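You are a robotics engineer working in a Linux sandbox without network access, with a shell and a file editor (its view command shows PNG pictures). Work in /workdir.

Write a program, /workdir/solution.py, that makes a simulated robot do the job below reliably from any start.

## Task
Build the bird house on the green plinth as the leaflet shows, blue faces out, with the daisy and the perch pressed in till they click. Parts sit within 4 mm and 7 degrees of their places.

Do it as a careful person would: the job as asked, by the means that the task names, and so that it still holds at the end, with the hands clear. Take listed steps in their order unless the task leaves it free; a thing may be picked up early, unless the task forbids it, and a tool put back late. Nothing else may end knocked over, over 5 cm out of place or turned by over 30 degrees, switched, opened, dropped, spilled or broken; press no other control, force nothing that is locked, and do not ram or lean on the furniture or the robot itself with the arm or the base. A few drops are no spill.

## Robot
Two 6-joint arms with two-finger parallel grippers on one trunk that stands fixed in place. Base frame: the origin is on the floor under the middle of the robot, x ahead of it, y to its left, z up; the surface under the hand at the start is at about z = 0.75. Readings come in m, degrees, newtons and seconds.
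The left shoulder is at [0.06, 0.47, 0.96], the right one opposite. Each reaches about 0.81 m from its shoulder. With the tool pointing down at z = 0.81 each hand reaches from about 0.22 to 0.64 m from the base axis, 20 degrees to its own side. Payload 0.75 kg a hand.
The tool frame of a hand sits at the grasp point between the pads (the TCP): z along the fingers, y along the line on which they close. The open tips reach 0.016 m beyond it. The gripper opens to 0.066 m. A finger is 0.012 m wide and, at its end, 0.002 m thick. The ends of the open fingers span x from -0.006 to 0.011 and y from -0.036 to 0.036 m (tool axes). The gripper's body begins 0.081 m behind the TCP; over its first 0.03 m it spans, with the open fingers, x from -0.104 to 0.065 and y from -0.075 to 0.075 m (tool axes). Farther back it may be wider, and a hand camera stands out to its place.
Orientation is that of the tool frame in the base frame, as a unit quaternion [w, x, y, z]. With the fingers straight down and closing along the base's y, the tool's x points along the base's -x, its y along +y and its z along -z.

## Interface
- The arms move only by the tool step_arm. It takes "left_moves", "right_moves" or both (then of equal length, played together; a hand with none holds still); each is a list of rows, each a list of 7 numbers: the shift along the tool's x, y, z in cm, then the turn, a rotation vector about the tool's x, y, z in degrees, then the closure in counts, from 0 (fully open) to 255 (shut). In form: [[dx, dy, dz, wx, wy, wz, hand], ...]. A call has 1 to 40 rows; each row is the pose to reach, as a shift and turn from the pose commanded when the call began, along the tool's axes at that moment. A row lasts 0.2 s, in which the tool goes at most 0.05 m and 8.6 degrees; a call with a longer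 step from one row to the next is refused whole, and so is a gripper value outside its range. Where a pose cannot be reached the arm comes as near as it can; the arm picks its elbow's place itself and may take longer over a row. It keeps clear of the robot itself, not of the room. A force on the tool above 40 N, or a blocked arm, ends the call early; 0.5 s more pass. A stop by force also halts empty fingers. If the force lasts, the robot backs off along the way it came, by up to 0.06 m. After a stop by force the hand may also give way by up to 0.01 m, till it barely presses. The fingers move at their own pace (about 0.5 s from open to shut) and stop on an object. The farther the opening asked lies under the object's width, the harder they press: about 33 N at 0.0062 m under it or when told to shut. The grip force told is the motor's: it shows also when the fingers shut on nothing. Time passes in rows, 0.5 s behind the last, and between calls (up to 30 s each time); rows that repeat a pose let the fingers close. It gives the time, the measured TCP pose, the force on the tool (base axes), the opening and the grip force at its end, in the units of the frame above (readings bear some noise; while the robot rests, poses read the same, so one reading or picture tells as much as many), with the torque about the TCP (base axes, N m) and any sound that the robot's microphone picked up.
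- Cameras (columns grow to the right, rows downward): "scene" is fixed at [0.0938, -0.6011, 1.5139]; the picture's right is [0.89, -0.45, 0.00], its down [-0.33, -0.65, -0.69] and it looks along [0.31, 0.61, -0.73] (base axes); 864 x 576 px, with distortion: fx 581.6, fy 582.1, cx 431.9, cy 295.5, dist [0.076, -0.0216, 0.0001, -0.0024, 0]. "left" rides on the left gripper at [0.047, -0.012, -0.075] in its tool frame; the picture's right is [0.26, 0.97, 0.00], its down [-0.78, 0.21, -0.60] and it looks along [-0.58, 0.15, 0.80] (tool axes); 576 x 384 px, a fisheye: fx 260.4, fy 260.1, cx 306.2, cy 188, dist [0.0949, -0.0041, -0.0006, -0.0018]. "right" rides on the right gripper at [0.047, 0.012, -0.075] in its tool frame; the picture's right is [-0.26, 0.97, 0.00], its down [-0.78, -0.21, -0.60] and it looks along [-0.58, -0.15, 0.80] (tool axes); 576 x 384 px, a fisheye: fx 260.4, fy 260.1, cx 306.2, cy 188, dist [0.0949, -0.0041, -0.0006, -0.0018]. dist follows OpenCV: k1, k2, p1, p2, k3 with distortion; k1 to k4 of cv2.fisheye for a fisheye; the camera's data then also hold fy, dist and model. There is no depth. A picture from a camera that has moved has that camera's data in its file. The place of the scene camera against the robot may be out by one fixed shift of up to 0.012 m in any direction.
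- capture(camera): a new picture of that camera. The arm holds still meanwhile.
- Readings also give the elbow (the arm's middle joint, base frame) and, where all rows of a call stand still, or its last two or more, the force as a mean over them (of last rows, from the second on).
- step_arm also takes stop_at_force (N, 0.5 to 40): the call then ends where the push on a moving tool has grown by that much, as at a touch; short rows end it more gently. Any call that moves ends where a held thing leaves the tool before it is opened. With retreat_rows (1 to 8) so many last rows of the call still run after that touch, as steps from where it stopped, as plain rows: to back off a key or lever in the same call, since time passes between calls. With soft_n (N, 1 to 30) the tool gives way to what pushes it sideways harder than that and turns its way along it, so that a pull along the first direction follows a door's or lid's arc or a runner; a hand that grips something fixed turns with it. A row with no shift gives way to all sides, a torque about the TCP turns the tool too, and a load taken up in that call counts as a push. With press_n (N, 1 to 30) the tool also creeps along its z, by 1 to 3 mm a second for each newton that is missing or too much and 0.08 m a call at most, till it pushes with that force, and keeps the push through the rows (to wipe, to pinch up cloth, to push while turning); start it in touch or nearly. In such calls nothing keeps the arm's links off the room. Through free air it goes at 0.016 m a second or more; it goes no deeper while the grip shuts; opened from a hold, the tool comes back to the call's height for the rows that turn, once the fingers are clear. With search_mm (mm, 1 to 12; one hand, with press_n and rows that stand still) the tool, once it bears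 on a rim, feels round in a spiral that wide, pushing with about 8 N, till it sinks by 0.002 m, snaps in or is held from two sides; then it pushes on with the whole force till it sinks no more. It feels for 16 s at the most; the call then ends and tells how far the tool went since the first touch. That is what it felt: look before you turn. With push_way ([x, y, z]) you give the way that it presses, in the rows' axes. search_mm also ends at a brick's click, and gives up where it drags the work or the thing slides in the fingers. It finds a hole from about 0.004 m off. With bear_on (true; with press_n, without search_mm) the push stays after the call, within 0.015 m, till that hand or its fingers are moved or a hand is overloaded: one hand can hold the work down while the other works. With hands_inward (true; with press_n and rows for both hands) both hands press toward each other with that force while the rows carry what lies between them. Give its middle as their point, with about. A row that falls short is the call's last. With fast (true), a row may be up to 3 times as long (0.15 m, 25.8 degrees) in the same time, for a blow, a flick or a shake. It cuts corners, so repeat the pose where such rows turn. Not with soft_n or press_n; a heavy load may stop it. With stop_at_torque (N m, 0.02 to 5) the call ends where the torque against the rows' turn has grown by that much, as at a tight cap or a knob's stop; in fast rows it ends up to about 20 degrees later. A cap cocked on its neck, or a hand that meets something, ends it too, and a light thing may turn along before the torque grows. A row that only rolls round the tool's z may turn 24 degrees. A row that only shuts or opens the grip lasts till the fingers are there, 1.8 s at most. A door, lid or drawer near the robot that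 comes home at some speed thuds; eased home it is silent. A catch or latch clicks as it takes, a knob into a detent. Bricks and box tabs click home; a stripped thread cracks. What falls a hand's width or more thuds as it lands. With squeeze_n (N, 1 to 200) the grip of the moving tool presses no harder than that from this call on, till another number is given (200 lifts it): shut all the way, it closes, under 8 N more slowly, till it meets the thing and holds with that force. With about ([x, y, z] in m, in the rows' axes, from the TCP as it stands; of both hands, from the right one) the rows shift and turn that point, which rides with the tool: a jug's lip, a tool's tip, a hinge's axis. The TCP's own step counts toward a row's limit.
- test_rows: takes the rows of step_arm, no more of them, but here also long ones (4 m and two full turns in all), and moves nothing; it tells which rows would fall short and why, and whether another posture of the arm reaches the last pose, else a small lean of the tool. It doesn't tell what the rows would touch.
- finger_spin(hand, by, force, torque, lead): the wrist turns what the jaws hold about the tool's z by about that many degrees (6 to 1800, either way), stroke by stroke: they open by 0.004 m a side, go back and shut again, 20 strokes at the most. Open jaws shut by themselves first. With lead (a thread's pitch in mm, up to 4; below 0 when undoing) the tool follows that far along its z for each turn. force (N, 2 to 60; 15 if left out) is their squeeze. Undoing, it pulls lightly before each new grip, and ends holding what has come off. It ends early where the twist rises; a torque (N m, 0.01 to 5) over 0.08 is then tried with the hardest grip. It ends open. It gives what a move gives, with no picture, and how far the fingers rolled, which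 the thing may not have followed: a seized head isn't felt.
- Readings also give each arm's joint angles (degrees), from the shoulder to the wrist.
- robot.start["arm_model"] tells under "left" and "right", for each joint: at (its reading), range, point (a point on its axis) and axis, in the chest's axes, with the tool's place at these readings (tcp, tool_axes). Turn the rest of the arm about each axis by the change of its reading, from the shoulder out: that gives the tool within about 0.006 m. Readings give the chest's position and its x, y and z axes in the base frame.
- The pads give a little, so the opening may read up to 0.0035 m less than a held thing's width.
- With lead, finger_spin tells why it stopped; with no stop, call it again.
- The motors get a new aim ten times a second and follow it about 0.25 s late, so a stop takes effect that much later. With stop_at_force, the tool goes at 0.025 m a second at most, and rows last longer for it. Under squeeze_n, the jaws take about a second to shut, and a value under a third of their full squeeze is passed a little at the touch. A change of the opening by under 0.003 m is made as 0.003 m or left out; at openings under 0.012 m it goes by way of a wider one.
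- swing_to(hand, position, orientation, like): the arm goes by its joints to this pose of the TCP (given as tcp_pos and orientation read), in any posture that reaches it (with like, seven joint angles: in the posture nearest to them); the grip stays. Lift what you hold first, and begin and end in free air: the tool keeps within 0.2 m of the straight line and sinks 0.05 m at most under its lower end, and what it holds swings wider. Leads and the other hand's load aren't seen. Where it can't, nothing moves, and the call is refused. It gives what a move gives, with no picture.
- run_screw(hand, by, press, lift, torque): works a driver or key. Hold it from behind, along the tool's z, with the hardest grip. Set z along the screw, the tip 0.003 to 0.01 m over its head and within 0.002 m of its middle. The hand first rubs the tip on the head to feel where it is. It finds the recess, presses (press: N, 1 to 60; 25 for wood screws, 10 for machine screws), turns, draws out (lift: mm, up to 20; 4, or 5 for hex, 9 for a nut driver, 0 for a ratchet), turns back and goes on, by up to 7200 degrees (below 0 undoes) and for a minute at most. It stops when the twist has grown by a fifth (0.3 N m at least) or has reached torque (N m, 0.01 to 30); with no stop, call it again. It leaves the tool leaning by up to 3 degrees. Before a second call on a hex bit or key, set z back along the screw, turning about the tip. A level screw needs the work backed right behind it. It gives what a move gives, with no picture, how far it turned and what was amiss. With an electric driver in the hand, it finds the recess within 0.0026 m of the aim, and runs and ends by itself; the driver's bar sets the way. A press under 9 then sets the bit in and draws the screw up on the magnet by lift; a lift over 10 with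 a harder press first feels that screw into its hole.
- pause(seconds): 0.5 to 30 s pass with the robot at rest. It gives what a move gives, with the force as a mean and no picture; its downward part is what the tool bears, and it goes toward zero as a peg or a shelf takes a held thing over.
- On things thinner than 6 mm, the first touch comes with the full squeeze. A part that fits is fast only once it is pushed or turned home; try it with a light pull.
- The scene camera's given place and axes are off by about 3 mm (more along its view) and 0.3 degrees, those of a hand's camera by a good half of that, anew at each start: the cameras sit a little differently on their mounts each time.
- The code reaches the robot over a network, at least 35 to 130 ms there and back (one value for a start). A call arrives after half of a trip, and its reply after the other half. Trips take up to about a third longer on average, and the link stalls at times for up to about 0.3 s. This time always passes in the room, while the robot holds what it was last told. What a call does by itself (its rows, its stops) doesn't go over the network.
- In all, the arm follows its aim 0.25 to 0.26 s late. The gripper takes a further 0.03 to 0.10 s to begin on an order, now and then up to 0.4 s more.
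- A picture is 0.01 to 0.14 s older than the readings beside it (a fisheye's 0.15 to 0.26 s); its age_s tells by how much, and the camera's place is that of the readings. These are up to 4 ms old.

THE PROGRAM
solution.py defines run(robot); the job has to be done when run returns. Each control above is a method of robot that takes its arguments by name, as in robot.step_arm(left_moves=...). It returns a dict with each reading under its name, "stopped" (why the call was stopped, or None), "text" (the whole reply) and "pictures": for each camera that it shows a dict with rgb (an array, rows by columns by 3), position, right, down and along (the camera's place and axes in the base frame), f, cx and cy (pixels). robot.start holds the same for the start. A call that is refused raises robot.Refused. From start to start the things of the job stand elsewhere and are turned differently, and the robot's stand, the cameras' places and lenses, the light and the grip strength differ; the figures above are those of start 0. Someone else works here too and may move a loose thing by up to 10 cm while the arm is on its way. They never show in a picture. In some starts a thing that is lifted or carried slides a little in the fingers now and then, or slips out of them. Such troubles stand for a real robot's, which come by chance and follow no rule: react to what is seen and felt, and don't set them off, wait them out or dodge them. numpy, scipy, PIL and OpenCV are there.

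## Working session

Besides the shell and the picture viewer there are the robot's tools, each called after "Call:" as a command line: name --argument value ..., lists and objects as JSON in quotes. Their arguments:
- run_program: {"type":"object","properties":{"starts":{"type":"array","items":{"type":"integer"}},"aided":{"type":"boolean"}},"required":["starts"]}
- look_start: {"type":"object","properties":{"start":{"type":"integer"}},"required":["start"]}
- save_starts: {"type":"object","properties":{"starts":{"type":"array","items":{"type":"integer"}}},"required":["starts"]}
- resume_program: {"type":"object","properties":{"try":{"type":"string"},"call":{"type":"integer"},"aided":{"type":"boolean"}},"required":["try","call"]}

Start 0 reads:
clock: 0.0
left_tcp_pos: [0.3149, 0.1606, 1.0788]
left_orientation: [-0.005, 0.002, 1.0, 0.007]
left_ft_force: [-0.3, -0.5, 0.2]
left_ft_torque: [-0.01, 0.02, -0.03]
left_width: 0.0659
left_grip_force: 0.1
left_joint angles: [50.5, 9.0, 0.0, 74.9, 0.0, 97.0, 50.3]
left_elbow: [0.127, 0.3879, 1.247]
right_tcp_pos: [0.3762, -0.1796, 1.0123]
right_orientation: [-0.005, -0.002, 1.0, -0.005]
right_ft_force: [0.4, 0.6, 0.4]
right_ft_torque: [-0.03, 0.02, 0.02]
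right_width: 0.0659
right_grip_force: 0.1
right_joint angles: [42.6, 14.7, 0.0, 79.7, 0.0, 86.5, 42.3]
right_elbow: [0.158, -0.3799, 1.235]
chest position: [-0.0, -0.0, 0.9599]
chest axes: [[1.0, -0.0002, 0.0], [0.0002, 1.0, 0.0], [0.0, 0.0, 1.0]]
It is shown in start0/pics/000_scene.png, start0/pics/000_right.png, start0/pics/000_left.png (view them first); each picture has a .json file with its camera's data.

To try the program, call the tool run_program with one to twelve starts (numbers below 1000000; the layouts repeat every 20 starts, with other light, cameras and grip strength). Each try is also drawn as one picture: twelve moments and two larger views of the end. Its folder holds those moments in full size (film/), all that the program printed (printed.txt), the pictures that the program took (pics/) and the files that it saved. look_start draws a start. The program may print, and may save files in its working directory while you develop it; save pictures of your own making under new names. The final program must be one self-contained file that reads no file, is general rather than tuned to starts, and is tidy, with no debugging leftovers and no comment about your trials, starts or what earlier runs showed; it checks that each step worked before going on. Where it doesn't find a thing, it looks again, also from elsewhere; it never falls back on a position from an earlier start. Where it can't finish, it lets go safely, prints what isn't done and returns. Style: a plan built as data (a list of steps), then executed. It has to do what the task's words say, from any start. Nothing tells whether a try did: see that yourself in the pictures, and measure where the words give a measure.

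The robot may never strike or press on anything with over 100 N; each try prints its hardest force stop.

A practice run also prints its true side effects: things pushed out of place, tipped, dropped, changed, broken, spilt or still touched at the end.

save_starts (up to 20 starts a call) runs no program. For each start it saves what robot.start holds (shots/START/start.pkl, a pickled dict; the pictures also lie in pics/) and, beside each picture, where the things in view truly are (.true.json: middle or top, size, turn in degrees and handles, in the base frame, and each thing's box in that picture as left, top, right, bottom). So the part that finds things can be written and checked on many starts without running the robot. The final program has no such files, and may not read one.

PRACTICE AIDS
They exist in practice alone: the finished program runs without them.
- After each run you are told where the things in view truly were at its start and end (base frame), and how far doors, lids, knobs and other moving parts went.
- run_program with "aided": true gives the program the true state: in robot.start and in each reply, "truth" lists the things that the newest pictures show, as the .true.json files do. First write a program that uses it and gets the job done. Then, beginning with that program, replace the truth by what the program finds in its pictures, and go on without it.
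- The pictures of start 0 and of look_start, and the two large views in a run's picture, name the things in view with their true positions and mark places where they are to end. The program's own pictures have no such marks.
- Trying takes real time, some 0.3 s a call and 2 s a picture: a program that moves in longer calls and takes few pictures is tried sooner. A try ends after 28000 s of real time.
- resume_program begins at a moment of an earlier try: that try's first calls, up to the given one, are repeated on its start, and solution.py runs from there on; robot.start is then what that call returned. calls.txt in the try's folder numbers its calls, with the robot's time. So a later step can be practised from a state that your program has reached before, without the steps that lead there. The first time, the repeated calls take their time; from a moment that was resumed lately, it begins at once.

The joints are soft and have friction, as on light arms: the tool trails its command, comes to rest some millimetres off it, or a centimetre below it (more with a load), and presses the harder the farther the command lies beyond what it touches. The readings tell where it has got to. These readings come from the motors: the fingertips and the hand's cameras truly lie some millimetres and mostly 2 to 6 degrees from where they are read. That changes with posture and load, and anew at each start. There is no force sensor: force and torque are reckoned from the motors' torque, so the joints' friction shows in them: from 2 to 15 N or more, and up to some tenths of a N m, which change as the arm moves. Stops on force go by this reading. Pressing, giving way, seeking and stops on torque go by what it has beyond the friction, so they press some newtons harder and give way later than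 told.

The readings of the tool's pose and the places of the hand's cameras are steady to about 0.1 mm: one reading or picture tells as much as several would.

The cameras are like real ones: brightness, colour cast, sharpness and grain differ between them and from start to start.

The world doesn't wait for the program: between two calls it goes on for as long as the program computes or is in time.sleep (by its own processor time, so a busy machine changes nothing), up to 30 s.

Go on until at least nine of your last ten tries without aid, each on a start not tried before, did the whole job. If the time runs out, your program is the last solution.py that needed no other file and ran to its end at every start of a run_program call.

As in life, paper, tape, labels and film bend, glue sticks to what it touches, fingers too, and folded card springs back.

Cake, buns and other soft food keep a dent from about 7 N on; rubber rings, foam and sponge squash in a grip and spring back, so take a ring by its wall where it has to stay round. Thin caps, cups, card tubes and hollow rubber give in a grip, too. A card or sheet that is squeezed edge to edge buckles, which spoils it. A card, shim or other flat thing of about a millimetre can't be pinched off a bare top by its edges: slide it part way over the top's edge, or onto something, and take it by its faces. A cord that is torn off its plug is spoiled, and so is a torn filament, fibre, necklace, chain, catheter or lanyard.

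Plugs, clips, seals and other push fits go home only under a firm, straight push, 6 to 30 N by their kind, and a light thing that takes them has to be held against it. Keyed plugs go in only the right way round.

```bash
cd /workdir; ls -laR . | head -50; cat start0/pics/*.json; nproc; free -g; python3 -c "import cv2, scipy, numpy; print(cv2.__version__, scipy.__version__, numpy.__version__)"; pip list 2>/dev/null
```

```text
.:
total 16
drwxr-xr-x  4 agent agent 4096 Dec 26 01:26 .
drwxr-xr-x 22 root  root  4096 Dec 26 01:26 ..
drwxr-xr-x  2 agent agent 4096 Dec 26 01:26 pics
drwxr-xr-x  3 agent agent 4096 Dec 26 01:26 start0

./pics:
total 8
drwxr-xr-x 2 agent agent 4096 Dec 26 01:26 .
drwxr-xr-x 4 agent agent 4096 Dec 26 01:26 ..

./start0:
total 12
drwxr-xr-x 3 agent agent 4096 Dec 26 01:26 .
drwxr-xr-x 4 agent agent 4096 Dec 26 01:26 ..
drwxr-xr-x 2 agent agent 4096 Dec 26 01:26 pics

./start0/pics:
total 1340
drwxr-xr-x 2 agent agent   4096 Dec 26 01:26 .
drwxr-xr-x 3 agent agent   4096 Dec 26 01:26 ..
-rw-r--r-- 1 agent agent    274 Jan  1  1970 000_left.json
-rw-r--r-- 1 agent agent 352361 Jan  1  1970 000_left.png
-rw-r--r-- 1 agent agent    278 Jan  1  1970 000_right.json
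-rw-r--r-- 1 agent agent 336202 Jan  1  1970 000_right.png
-rw-r--r-- 1 agent agent    276 Jan  1  1970 000_scene.json
-rw-r--r-- 1 agent agent 651707 Jan  1  1970 000_scene.png
{"position": [0.2685, 0.1473, 1.154], "right": [-0.2527, 0.9674, 0.0158], "down": [0.7817, 0.1945, 0.5925], "along": [0.5701, 0.162, -0.8054], "f": 260.4, "cx": 306.2, "cy": 188.0, "fy": 260.1, "dist": [0.0949, -0.0041, -0.0006, -0.0018], "model": "fisheye", "age_s": 0.196}{"position": [0.3297, -0.1667, 1.0875], "right": [0.2524, 0.9675, -0.0116], "down": [0.782, -0.1969, 0.5914], "along": [0.5699, -0.1582, -0.8063], "f": 260.4, "cx": 306.2, "cy": 188.0, "fy": 260.1, "dist": [0.0949, -0.0041, -0.0006, -0.0018], "model": "fisheye", "age_s": 0.167}{"position": [0.0938, -0.6011, 1.5139], "right": [0.8923, -0.4515, 0.0], "down": [-0.3278, -0.6479, -0.6876], "along": [0.3105, 0.6135, -0.7261], "f": 581.6, "cx": 431.9, "cy": 295.5, "fy": 582.1, "dist": [0.076, -0.0216, 0.0001, -0.0024, 0], "model": "radial", "age_s": 0.08}2
               total        used        free      shared  buff/cache   available
Mem:               3           0           3           0           0           3
Swap:              0           0           0
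4.12.0 1.16.1 2.3.5
```

View /workdir/start0/pics/000_scene.png

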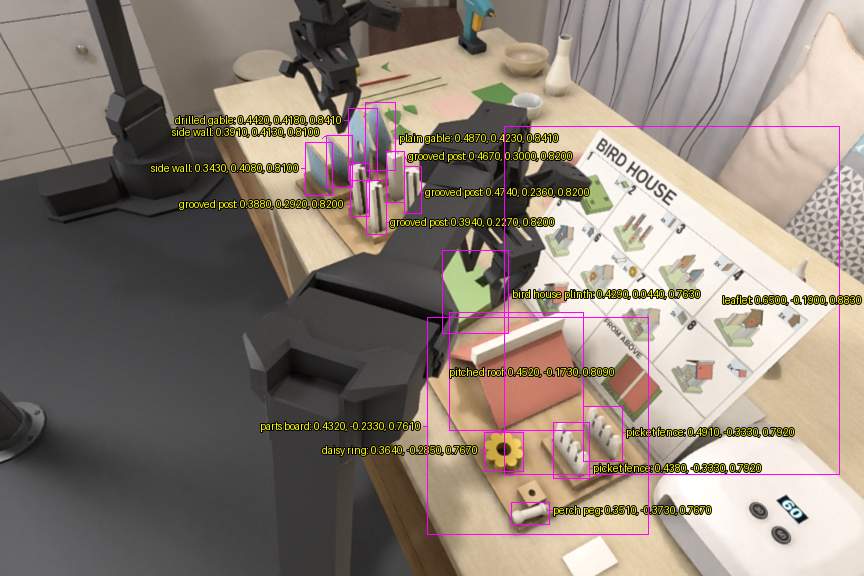

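View /workdir/start0/pics/000_right.png

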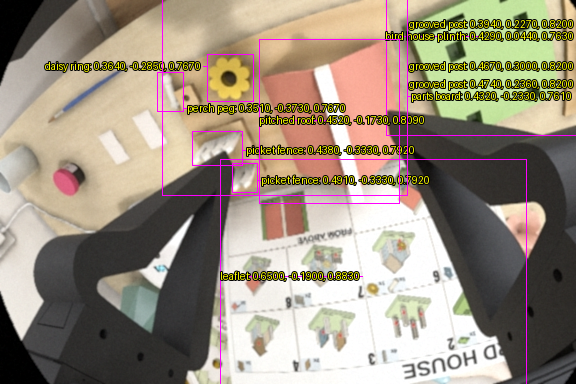

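View /workdir/start0/pics/000_left.png

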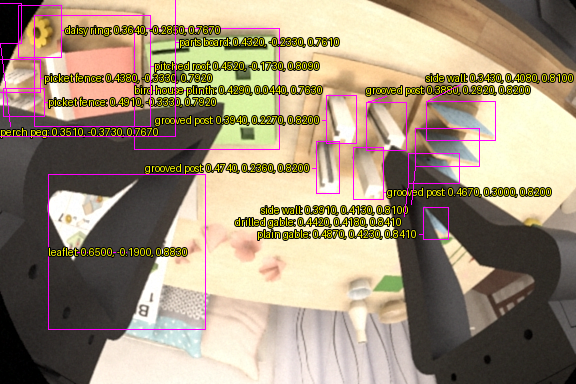

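Call:
save_starts --starts '[0,1,2,3,4,5,6,7,8,9,10,11,12,13,14,15,16,17,18,19]'

```text
shots/0: start.pkl, pics/000_scene.true.json, pics/000_right.true.json, pics/000_left.true.json
shots/1: start.pkl, pics/000_scene.true.json, pics/000_right.true.json, pics/000_left.true.json
shots/2: start.pkl, pics/000_scene.true.json, pics/000_right.true.json, pics/000_left.true.json
shots/3: start.pkl, pics/000_scene.true.json, pics/000_right.true.json, pics/000_left.true.json
shots/4: start.pkl, pics/000_scene.true.json, pics/000_right.true.json, pics/000_left.true.json
shots/5: start.pkl, pics/000_scene.true.json, pics/000_right.true.json, pics/000_left.true.json
shots/6: start.pkl, pics/000_scene.true.json, pics/000_right.true.json, pics/000_left.true.json
shots/7: start.pkl, pics/000_scene.true.json, pics/000_right.true.json, pics/000_left.true.json
shots/8: start.pkl, pics/000_scene.true.json, pics/000_right.true.json, pics/000_left.true.json
shots/9: start.pkl, pics/000_scene.true.json, pics/000_right.true.json, pics/000_left.true.json
shots/10: start.pkl, pics/000_scene.true.json, pics/000_right.true.json, pics/000_left.true.json
shots/11: start.pkl, pics/000_scene.true.json, pics/000_right.true.json, pics/000_left.true.json
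shots/12: start.pkl, pics/000_scene.true.json, pics/000_right.true.json, pics/000_left.true.json
shots/13: start.pkl, pics/000_scene.true.json, pics/000_right.true.json, pics/000_left.true.json
shots/14: start.pkl, pics/000_scene.true.json, pics/000_right.true.json, pics/000_left.true.json
shots/15: start.pkl, pics/000_scene.true.json, pics/000_right.true.json, pics/000_left.true.json
shots/16: start.pkl, pics/000_scene.true.json, pics/000_right.true.json, pics/000_left.true.json
shots/17: start.pkl, pics/000_scene.true.json, pics/000_right.true.json, pics/000_left.true.json
shots/18: start.pkl, pics/000_scene.true.json, pics/000_right.true.json, pics/000_left.true.json
shots/19: start.pkl, pics/000_scene.true.json, pics/000_right.true.json, pics/000_left.true.json
```

```bash
cd /workdir; ls -R shots/0; cat shots/0/pics/000_scene.true.json; echo; python3 -c "
import pickle
s=pickle.load(open('shots/0/start.pkl','rb'))
for k,v in s.items():
    if k=='pictures':
        for c,p in v.items(): print(c,{a:(b if a!='rgb' else b.shape) for a,b in p.items()})
    else: print(k,':',v)
"
```

```text
shots/0:
pics
start.pkl

shots/0/pics:
000_left.json
000_left.png
000_left.true.json
000_right.json
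000_right.png
000_right.true.json
000_scene.json
000_scene.png
000_scene.true.json
{"time_s": 0.0, "things": [{"name": "bird house plinth", "centre": [0.429, 0.044, 0.763], "size": [0.19, 0.17, 0.026], "yaw": -77.0, "tilt": 0, "foot_top_z": [0.75, 0.776], "box": [442, 250, 508, 333]}, {"name": "grooved post", "centre": [0.388, 0.292, 0.82], "size": [0.022, 0.022, 0.115], "yaw": -84.0, "tilt": 0, "foot_top_z": [0.763, 0.878], "box": [350, 163, 369, 216]}, {"name": "grooved post", "centre": [0.467, 0.3, 0.82], "size": [0.022, 0.022, 0.115], "yaw": 6.0, "tilt": 0, "foot_top_z": [0.763, 0.878], "box": [386, 151, 404, 202]}, {"name": "grooved post", "centre": [0.394, 0.227, 0.82], "size": [0.022, 0.022, 0.115], "yaw": -84.0, "tilt": 0, "foot_top_z": [0.763, 0.878], "box": [366, 180, 386, 234]}, {"name": "grooved post", "centre": [0.474, 0.236, 0.82], "size": [0.022, 0.022, 0.115], "yaw": -174.0, "tilt": 0, "foot_top_z": [0.763, 0.878], "box": [404, 166, 421, 213]}, {"name": "side wall", "centre": [0.343, 0.408, 0.81], "size": [0.086, 0.095, 0.006], "yaw": -84.0, "tilt": 90, "foot_top_z": [0.763, 0.858], "box": [305, 142, 332, 195]}, {"name": "side wall", "centre": [0.391, 0.413, 0.81], "size": [0.086, 0.095, 0.006], "yaw": -84.0, "tilt": 90, "foot_top_z": [0.763, 0.858], "box": [326, 135, 352, 187]}, {"name": "drilled gable", "centre": [0.442, 0.418, 0.841], "size": [0.122, 0.156, 0.006], "yaw": -84.0, "tilt": 87, "foot_top_z": [0.763, 0.92], "box": [348, 108, 377, 180]}, {"name": "plain gable", "centre": [0.487, 0.423, 0.841], "size": [0.122, 0.156, 0.006], "yaw": -84.0, "tilt": 89, "foot_top_z": [0.763, 0.92], "box": [365, 102, 395, 170]}, {"name": "picket fence", "centre": [0.438, -0.333, 0.792], "size": [0.06, 0.006, 0.058], "yaw": -90.0, "tilt": 0, "foot_top_z": [0.763,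 0.821], "box": [553, 422, 589, 478]}, {"name": "picket fence", "centre": [0.491, -0.333, 0.792], "size": [0.06, 0.006, 0.058], "yaw": -90.0, "tilt": 0, "foot_top_z": [0.763, 0.821], "box": [583, 406, 622, 461]}, {"name": "pitched roof", "centre": [0.452, -0.173, 0.809], "size": [0.156, 0.152, 0.1], "yaw": -90.0, "tilt": 0, "foot_top_z": [0.759, 0.859], "box": [449, 312, 583, 430]}, {"name": "daisy ring", "centre": [0.364, -0.285, 0.767], "size": [0.052, 0.052, 0.017], "yaw": -90.0, "tilt": 0, "foot_top_z": [0.759, 0.776], "box": [484, 432, 523, 471]}, {"name": "perch peg", "centre": [0.351, -0.373, 0.767], "size": [0.016, 0.016, 0.049], "yaw": 79.0, "tilt": 90, "foot_top_z": [0.757, 0.776], "box": [511, 502, 549, 524]}, {"name": "parts board", "centre": [0.432, -0.233, 0.761], "size": [0.3, 0.21, 0.023], "yaw": -90.0, "tilt": 0, "foot_top_z": [0.75, 0.773], "box": [427, 317, 648, 534]}, {"name": "leaflet", "centre": [0.65, -0.19, 0.883], "size": [0.42, 0.193, 0.265], "yaw": -90.0, "tilt": 0, "foot_top_z": [0.75, 1.015], "box": [504, 126, 839, 474]}]}
stopped : None
text : clock: 0.0
left_tcp_pos: [0.3149, 0.1606, 1.0788]
left_orientation: [-0.005, 0.002, 1.0, 0.007]
left_ft_force: [-0.3, -0.5, 0.2]
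left_ft_torque: [-0.01, 0.02, -0.03]
left_width: 0.0659
left_grip_force: 0.1
left_joint angles: [50.5, 9.0, 0.0, 74.9, 0.0, 97.0, 50.3]
left_elbow: [0.127, 0.3879, 1.247]
right_tcp_pos: [0.3762, -0.1796, 1.0123]
right_orientation: [-0.005, -0.002, 1.0, -0.005]
right_ft_force: [0.4, 0.6, 0.4]
right_ft_torque: [-0.03, 0.02, 0.02]
right_width: 0.0659
right_grip_force: 0.1
right_joint angles: [42.6, 14.7, 0.0, 79.7, 0.0, 86.5, 42.3]
right_elbow: [0.158, -0.3799, 1.235]
chest position: [-0.0, -0.0, 0.9599]
chest axes: [[1.0, -0.0002, 0.0], [0.0002, 1.0, 0.0], [0.0, 0.0, 1.0]]
clock : 0.0
left_tcp_pos : [0.3149, 0.1606, 1.0788]
left_orientation : [-0.005, 0.002, 1.0, 0.007]
left_ft_force : [-0.3, -0.5, 0.2]
left_ft_torque : [-0.01, 0.02, -0.03]
left_width : 0.0659
left_grip_force : 0.1
left_joint angles : [50.5, 9.0, 0.0, 74.9, 0.0, 97.0, 50.3]
left_elbow : [0.127, 0.3879, 1.247]
right_tcp_pos : [0.3762, -0.1796, 1.0123]
right_orientation : [-0.005, -0.002, 1.0, -0.005]
right_ft_force : [0.4, 0.6, 0.4]
right_ft_torque : [-0.03, 0.02, 0.02]
right_width : 0.0659
right_grip_force : 0.1
right_joint angles : [42.6, 14.7, 0.0, 79.7, 0.0, 86.5, 42.3]
right_elbow : [0.158, -0.3799, 1.235]
chest position : [-0.0, -0.0, 0.9599]
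chest axes : [[1.0, -0.0002, 0.0], [0.0002, 1.0, 0.0], [0.0, 0.0, 1.0]]
scene {'position': array([ 0.0938, -0.6011,  1.5139]), 'right': array([ 0.8923, -0.4515,  0.    ]), 'down': array([-0.3278, -0.6479, -0.6876]), 'along': array([ 0.3105,  0.6135, -0.7261]), 'f': 581.6, 'cx': 431.9, 'cy': 295.5, 'fy': 582.1, 'dist': array([ 0.076 , -0.0216,  0.0001, -0.0024,  0.    ]), 'model': 'radial', 'age_s': 0.08, 'rgb': (576, 864, 3)}
right {'position': array([ 0.3297, -0.1667,  1.0875]), 'right': array([ 0.2524,  0.9675, -0.0116]), 'down': array([ 0.782 , -0.1969,  0.5914]), 'along': array([ 0.5699, -0.1582, -0.8063]), 'f': 260.4, 'cx': 306.2, 'cy': 188.0, 'fy': 260.1, 'dist': array([ 0.0949, -0.0041, -0.0006, -0.0018]), 'model': 'fisheye', 'age_s': 0.167, 'rgb': (384, 576, 3)}
left {'position': array([0.2685, 0.1473, 1.154 ]), 'right': array([-0.2527,  0.9674,  0.0158]), 'down': array([0.7817, 0.1945, 0.5925]), 'along': array([ 0.5701,  0.162 , -0.8054]), 'f': 260.4, 'cx': 306.2, 'cy': 188.0, 'fy': 260.1, 'dist': array([ 0.0949, -0.0041, -0.0006, -0.0018]), 'model': 'fisheye', 'age_s': 0.196, 'rgb': (384, 576, 3)}
arm_model : {'left': {'at': [50.52, 9.02, 0.0, 74.95, 0.01, 97.03, 50.28], 'range': [[-175.0, 175.0], [-104.0, 70.0], [0.0, 0.0], [2.0, 178.0], [-175.0, 175.0], [-105.0, 126.0], [-175.0, 175.0]], 'point': [[0.06, 0.47, -0.048], [0.06, 0.47, 0.0], [0.06, 0.47, 0.0], [0.1273, 0.3883, 0.287], [0.2537, 0.2348, 0.308], [0.317, 0.158, 0.3185], [0.3158, 0.1594, 0.2138]], 'axis': [[0.0, 0.0, -1.0], [0.7719, 0.6358, 0.0], [0.0, 0.0, 0.0], [0.7719, 0.6358, 0.0], [-0.6322, 0.7676, -0.1052], [0.7719, 0.6357, -0.0002], [0.0111, -0.0133, 0.9999]], 'slides': [False, False, False, False, False, False, False], 'tcp': [0.3148, 0.1607, 0.1188], 'tool_axes': [[-0.9999, 0.0033, 0.0104], [0.0035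, 0.9999, 0.0132], [-0.0104, 0.0133, -0.9999]]}, 'right': {'at': [42.58, 14.68, 0.0, 79.7, 0.0, 86.52, 42.31], 'range': [[-175.0, 175.0], [-104.0, 70.0], [0.0, 0.0], [2.0, 178.0], [-175.0, 175.0], [-105.0, 126.0], [-175.0, 175.0]], 'point': [[0.06, -0.47, -0.0481], [0.06, -0.47, 0.0], [0.06, -0.47, 0.0], [0.1584, -0.3796, 0.2751], [0.3052, -0.2447, 0.2598], [0.3786, -0.1772, 0.2522], [0.3774, -0.1783, 0.1475]], 'axis': [[0.0, 0.0, 1.0], [-0.6766, 0.7363, 0.0], [0.0, 0.0, 0.0], [-0.6766, 0.7363, 0.0], [0.7342, 0.6747, -0.0764], [-0.6766, 0.7363, 0.0001], [-0.0116, -0.0106, -0.9999]], 'slides': [False, False, False, False, False, False, False], 'tcp': [0.3764, -0.1793, 0.0525], 'tool_axes': [[-0.9999, -0.0038, 0.0109], [-0.0039, 0.9999, -0.0105], [-0.0108, -0.0106, -0.9999]]}}
```

View /workdir/shots/0/pics/000_scene.png

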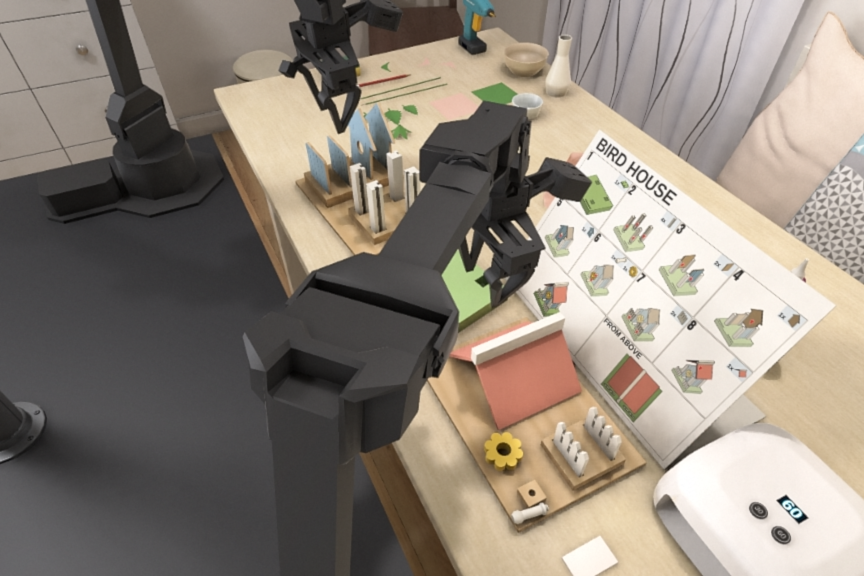

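```bash
cd /workdir; mkdir -p tmp; cat > tmp/mont.py <<'E'
import cv2, numpy as np, json
for k,rng in enumerate([range(0,6),range(6,12),range(12,18),range(18,20)]):
    ims=[cv2.imread(f'shots/{i}/pics/000_scene.png') for i in rng]
    while len(ims)<6: ims.append(np.zeros_like(ims[0]))
    m=np.vstack([np.hstack(ims[j:j+2]) for j in (0,2,4)])
    cv2.imwrite(f'tmp/m{k}.jpg',m)
for i in range(20):
    T={}
    th=json.load(open(f'shots/{i}/pics/000_scene.true.json'))['things']
    c=json.load(open(f'shots/{i}/pics/000_scene.json'))
    print(i,c['position'],c['along'],c['f'])
    print('   ',' | '.join(f"{t['name'].split()[0][:5]}{t['name'].split()[-1][:4]} {t['centre'][0]:.3f},{t['centre'][1]:.3f},{t['centre'][2]:.3f} {t['yaw']:.0f}" for t in th))
E
python3 tmp/mont.py
```

```text
0 [0.0938, -0.6011, 1.5139] [0.3105, 0.6135, -0.7261] 581.6
    birdplin 0.429,0.044,0.763 -77 | groovpost 0.388,0.292,0.820 -84 | groovpost 0.467,0.300,0.820 6 | groovpost 0.394,0.227,0.820 -84 | groovpost 0.474,0.236,0.820 -174 | sidewall 0.343,0.408,0.810 -84 | sidewall 0.391,0.413,0.810 -84 | drillgabl 0.442,0.418,0.841 -84 | plaingabl 0.487,0.423,0.841 -84 | pickefenc 0.438,-0.333,0.792 -90 | pickefenc 0.491,-0.333,0.792 -90 | pitchroof 0.452,-0.173,0.809 -90 | daisyring 0.364,-0.285,0.767 -90 | perchpeg 0.351,-0.373,0.767 79 | partsboar 0.432,-0.233,0.761 -90 | leaflleaf 0.650,-0.190,0.883 -90
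1 [-0.4375, -0.9023, 2.1647] [0.4593, 0.4596, -0.7601] 777.3
    birdplin 0.430,-0.088,0.763 176 | groovpost 0.363,0.161,0.820 -96 | groovpost 0.443,0.153,0.820 -6 | groovpost 0.357,0.097,0.820 -96 | groovpost 0.436,0.088,0.820 174 | sidewall 0.344,0.284,0.810 -96 | sidewall 0.391,0.279,0.810 -96 | drillgabl 0.443,0.274,0.841 -96 | plaingabl 0.488,0.269,0.841 -96 | pickefenc 0.415,-0.485,0.792 -91 | pickefenc 0.468,-0.486,0.792 -91 | pitchroof 0.446,-0.293,0.809 175 | daisyring 0.315,-0.400,0.767 177 | perchpeg 0.371,-0.448,0.767 -98 | partsboar 0.412,-0.385,0.761 -91 | leaflleaf 0.651,-0.335,0.883 -91
2 [-0.0029, -0.6701, 1.5105] [0.3821, 0.6818, -0.6239] 680.2
    birdplin 0.402,0.054,0.763 110 | groovpost 0.368,0.310,0.820 -79 | groovpost 0.447,0.325,0.820 11 | groovpost 0.380,0.246,0.820 -79 | groovpost 0.459,0.261,0.820 -169 | sidewall 0.314,0.422,0.810 -79 | sidewall 0.361,0.431,0.810 -79 | drillgabl 0.412,0.440,0.841 -79 | plaingabl 0.456,0.449,0.841 -79 | pickefenc 0.420,-0.335,0.792 -90 | pickefenc 0.473,-0.335,0.792 -90 | pitchroof 0.435,-0.175,0.809 -90 | daisyring 0.347,-0.287,0.767 -90 | perchpeg 0.530,-0.392,0.758 141 | partsboar 0.415,-0.235,0.761 -90 | leaflleaf 0.649,-0.184,0.883 -91
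3 [0.0062, 0.6187, 1.7708] [0.3762, -0.5068, -0.7757] 732.3Traceback (most recent call last):
  File "/workdir/tmp/mont.py", line 12, in <module>
    print('   ',' | '.join(f"{t['name'].split()[0][:5]}{t['name'].split()[-1][:4]} {t['centre'][0]:.3f},{t['centre'][1]:.3f},{t['centre'][2]:.3f} {t['yaw']:.0f}" for t in th))
                ~~~~~~~~~~^^^^^^^^^^^^^^^^^^^^^^^^^^^^^^^^^^^^^^^^^^^^^^^^^^^^^^^^^^^^^^^^^^^^^^^^^^^^^^^^^^^^^^^^^^^^^^^^^^^^^^^^^^^^^^^^^^^^^^^^^^^^^^^^^^^^^^^^^^^^^^^^^^^^
  File "/workdir/tmp/mont.py", line 12, in <genexpr>
    print('   ',' | '.join(f"{t['name'].split()[0][:5]}{t['name'].split()[-1][:4]} {t['centre'][0]:.3f},{t['centre'][1]:.3f},{t['centre'][2]:.3f} {t['yaw']:.0f}" for t in th))
                                                                                                                                                   ~^^^^^^^
KeyError: 'yaw'
```

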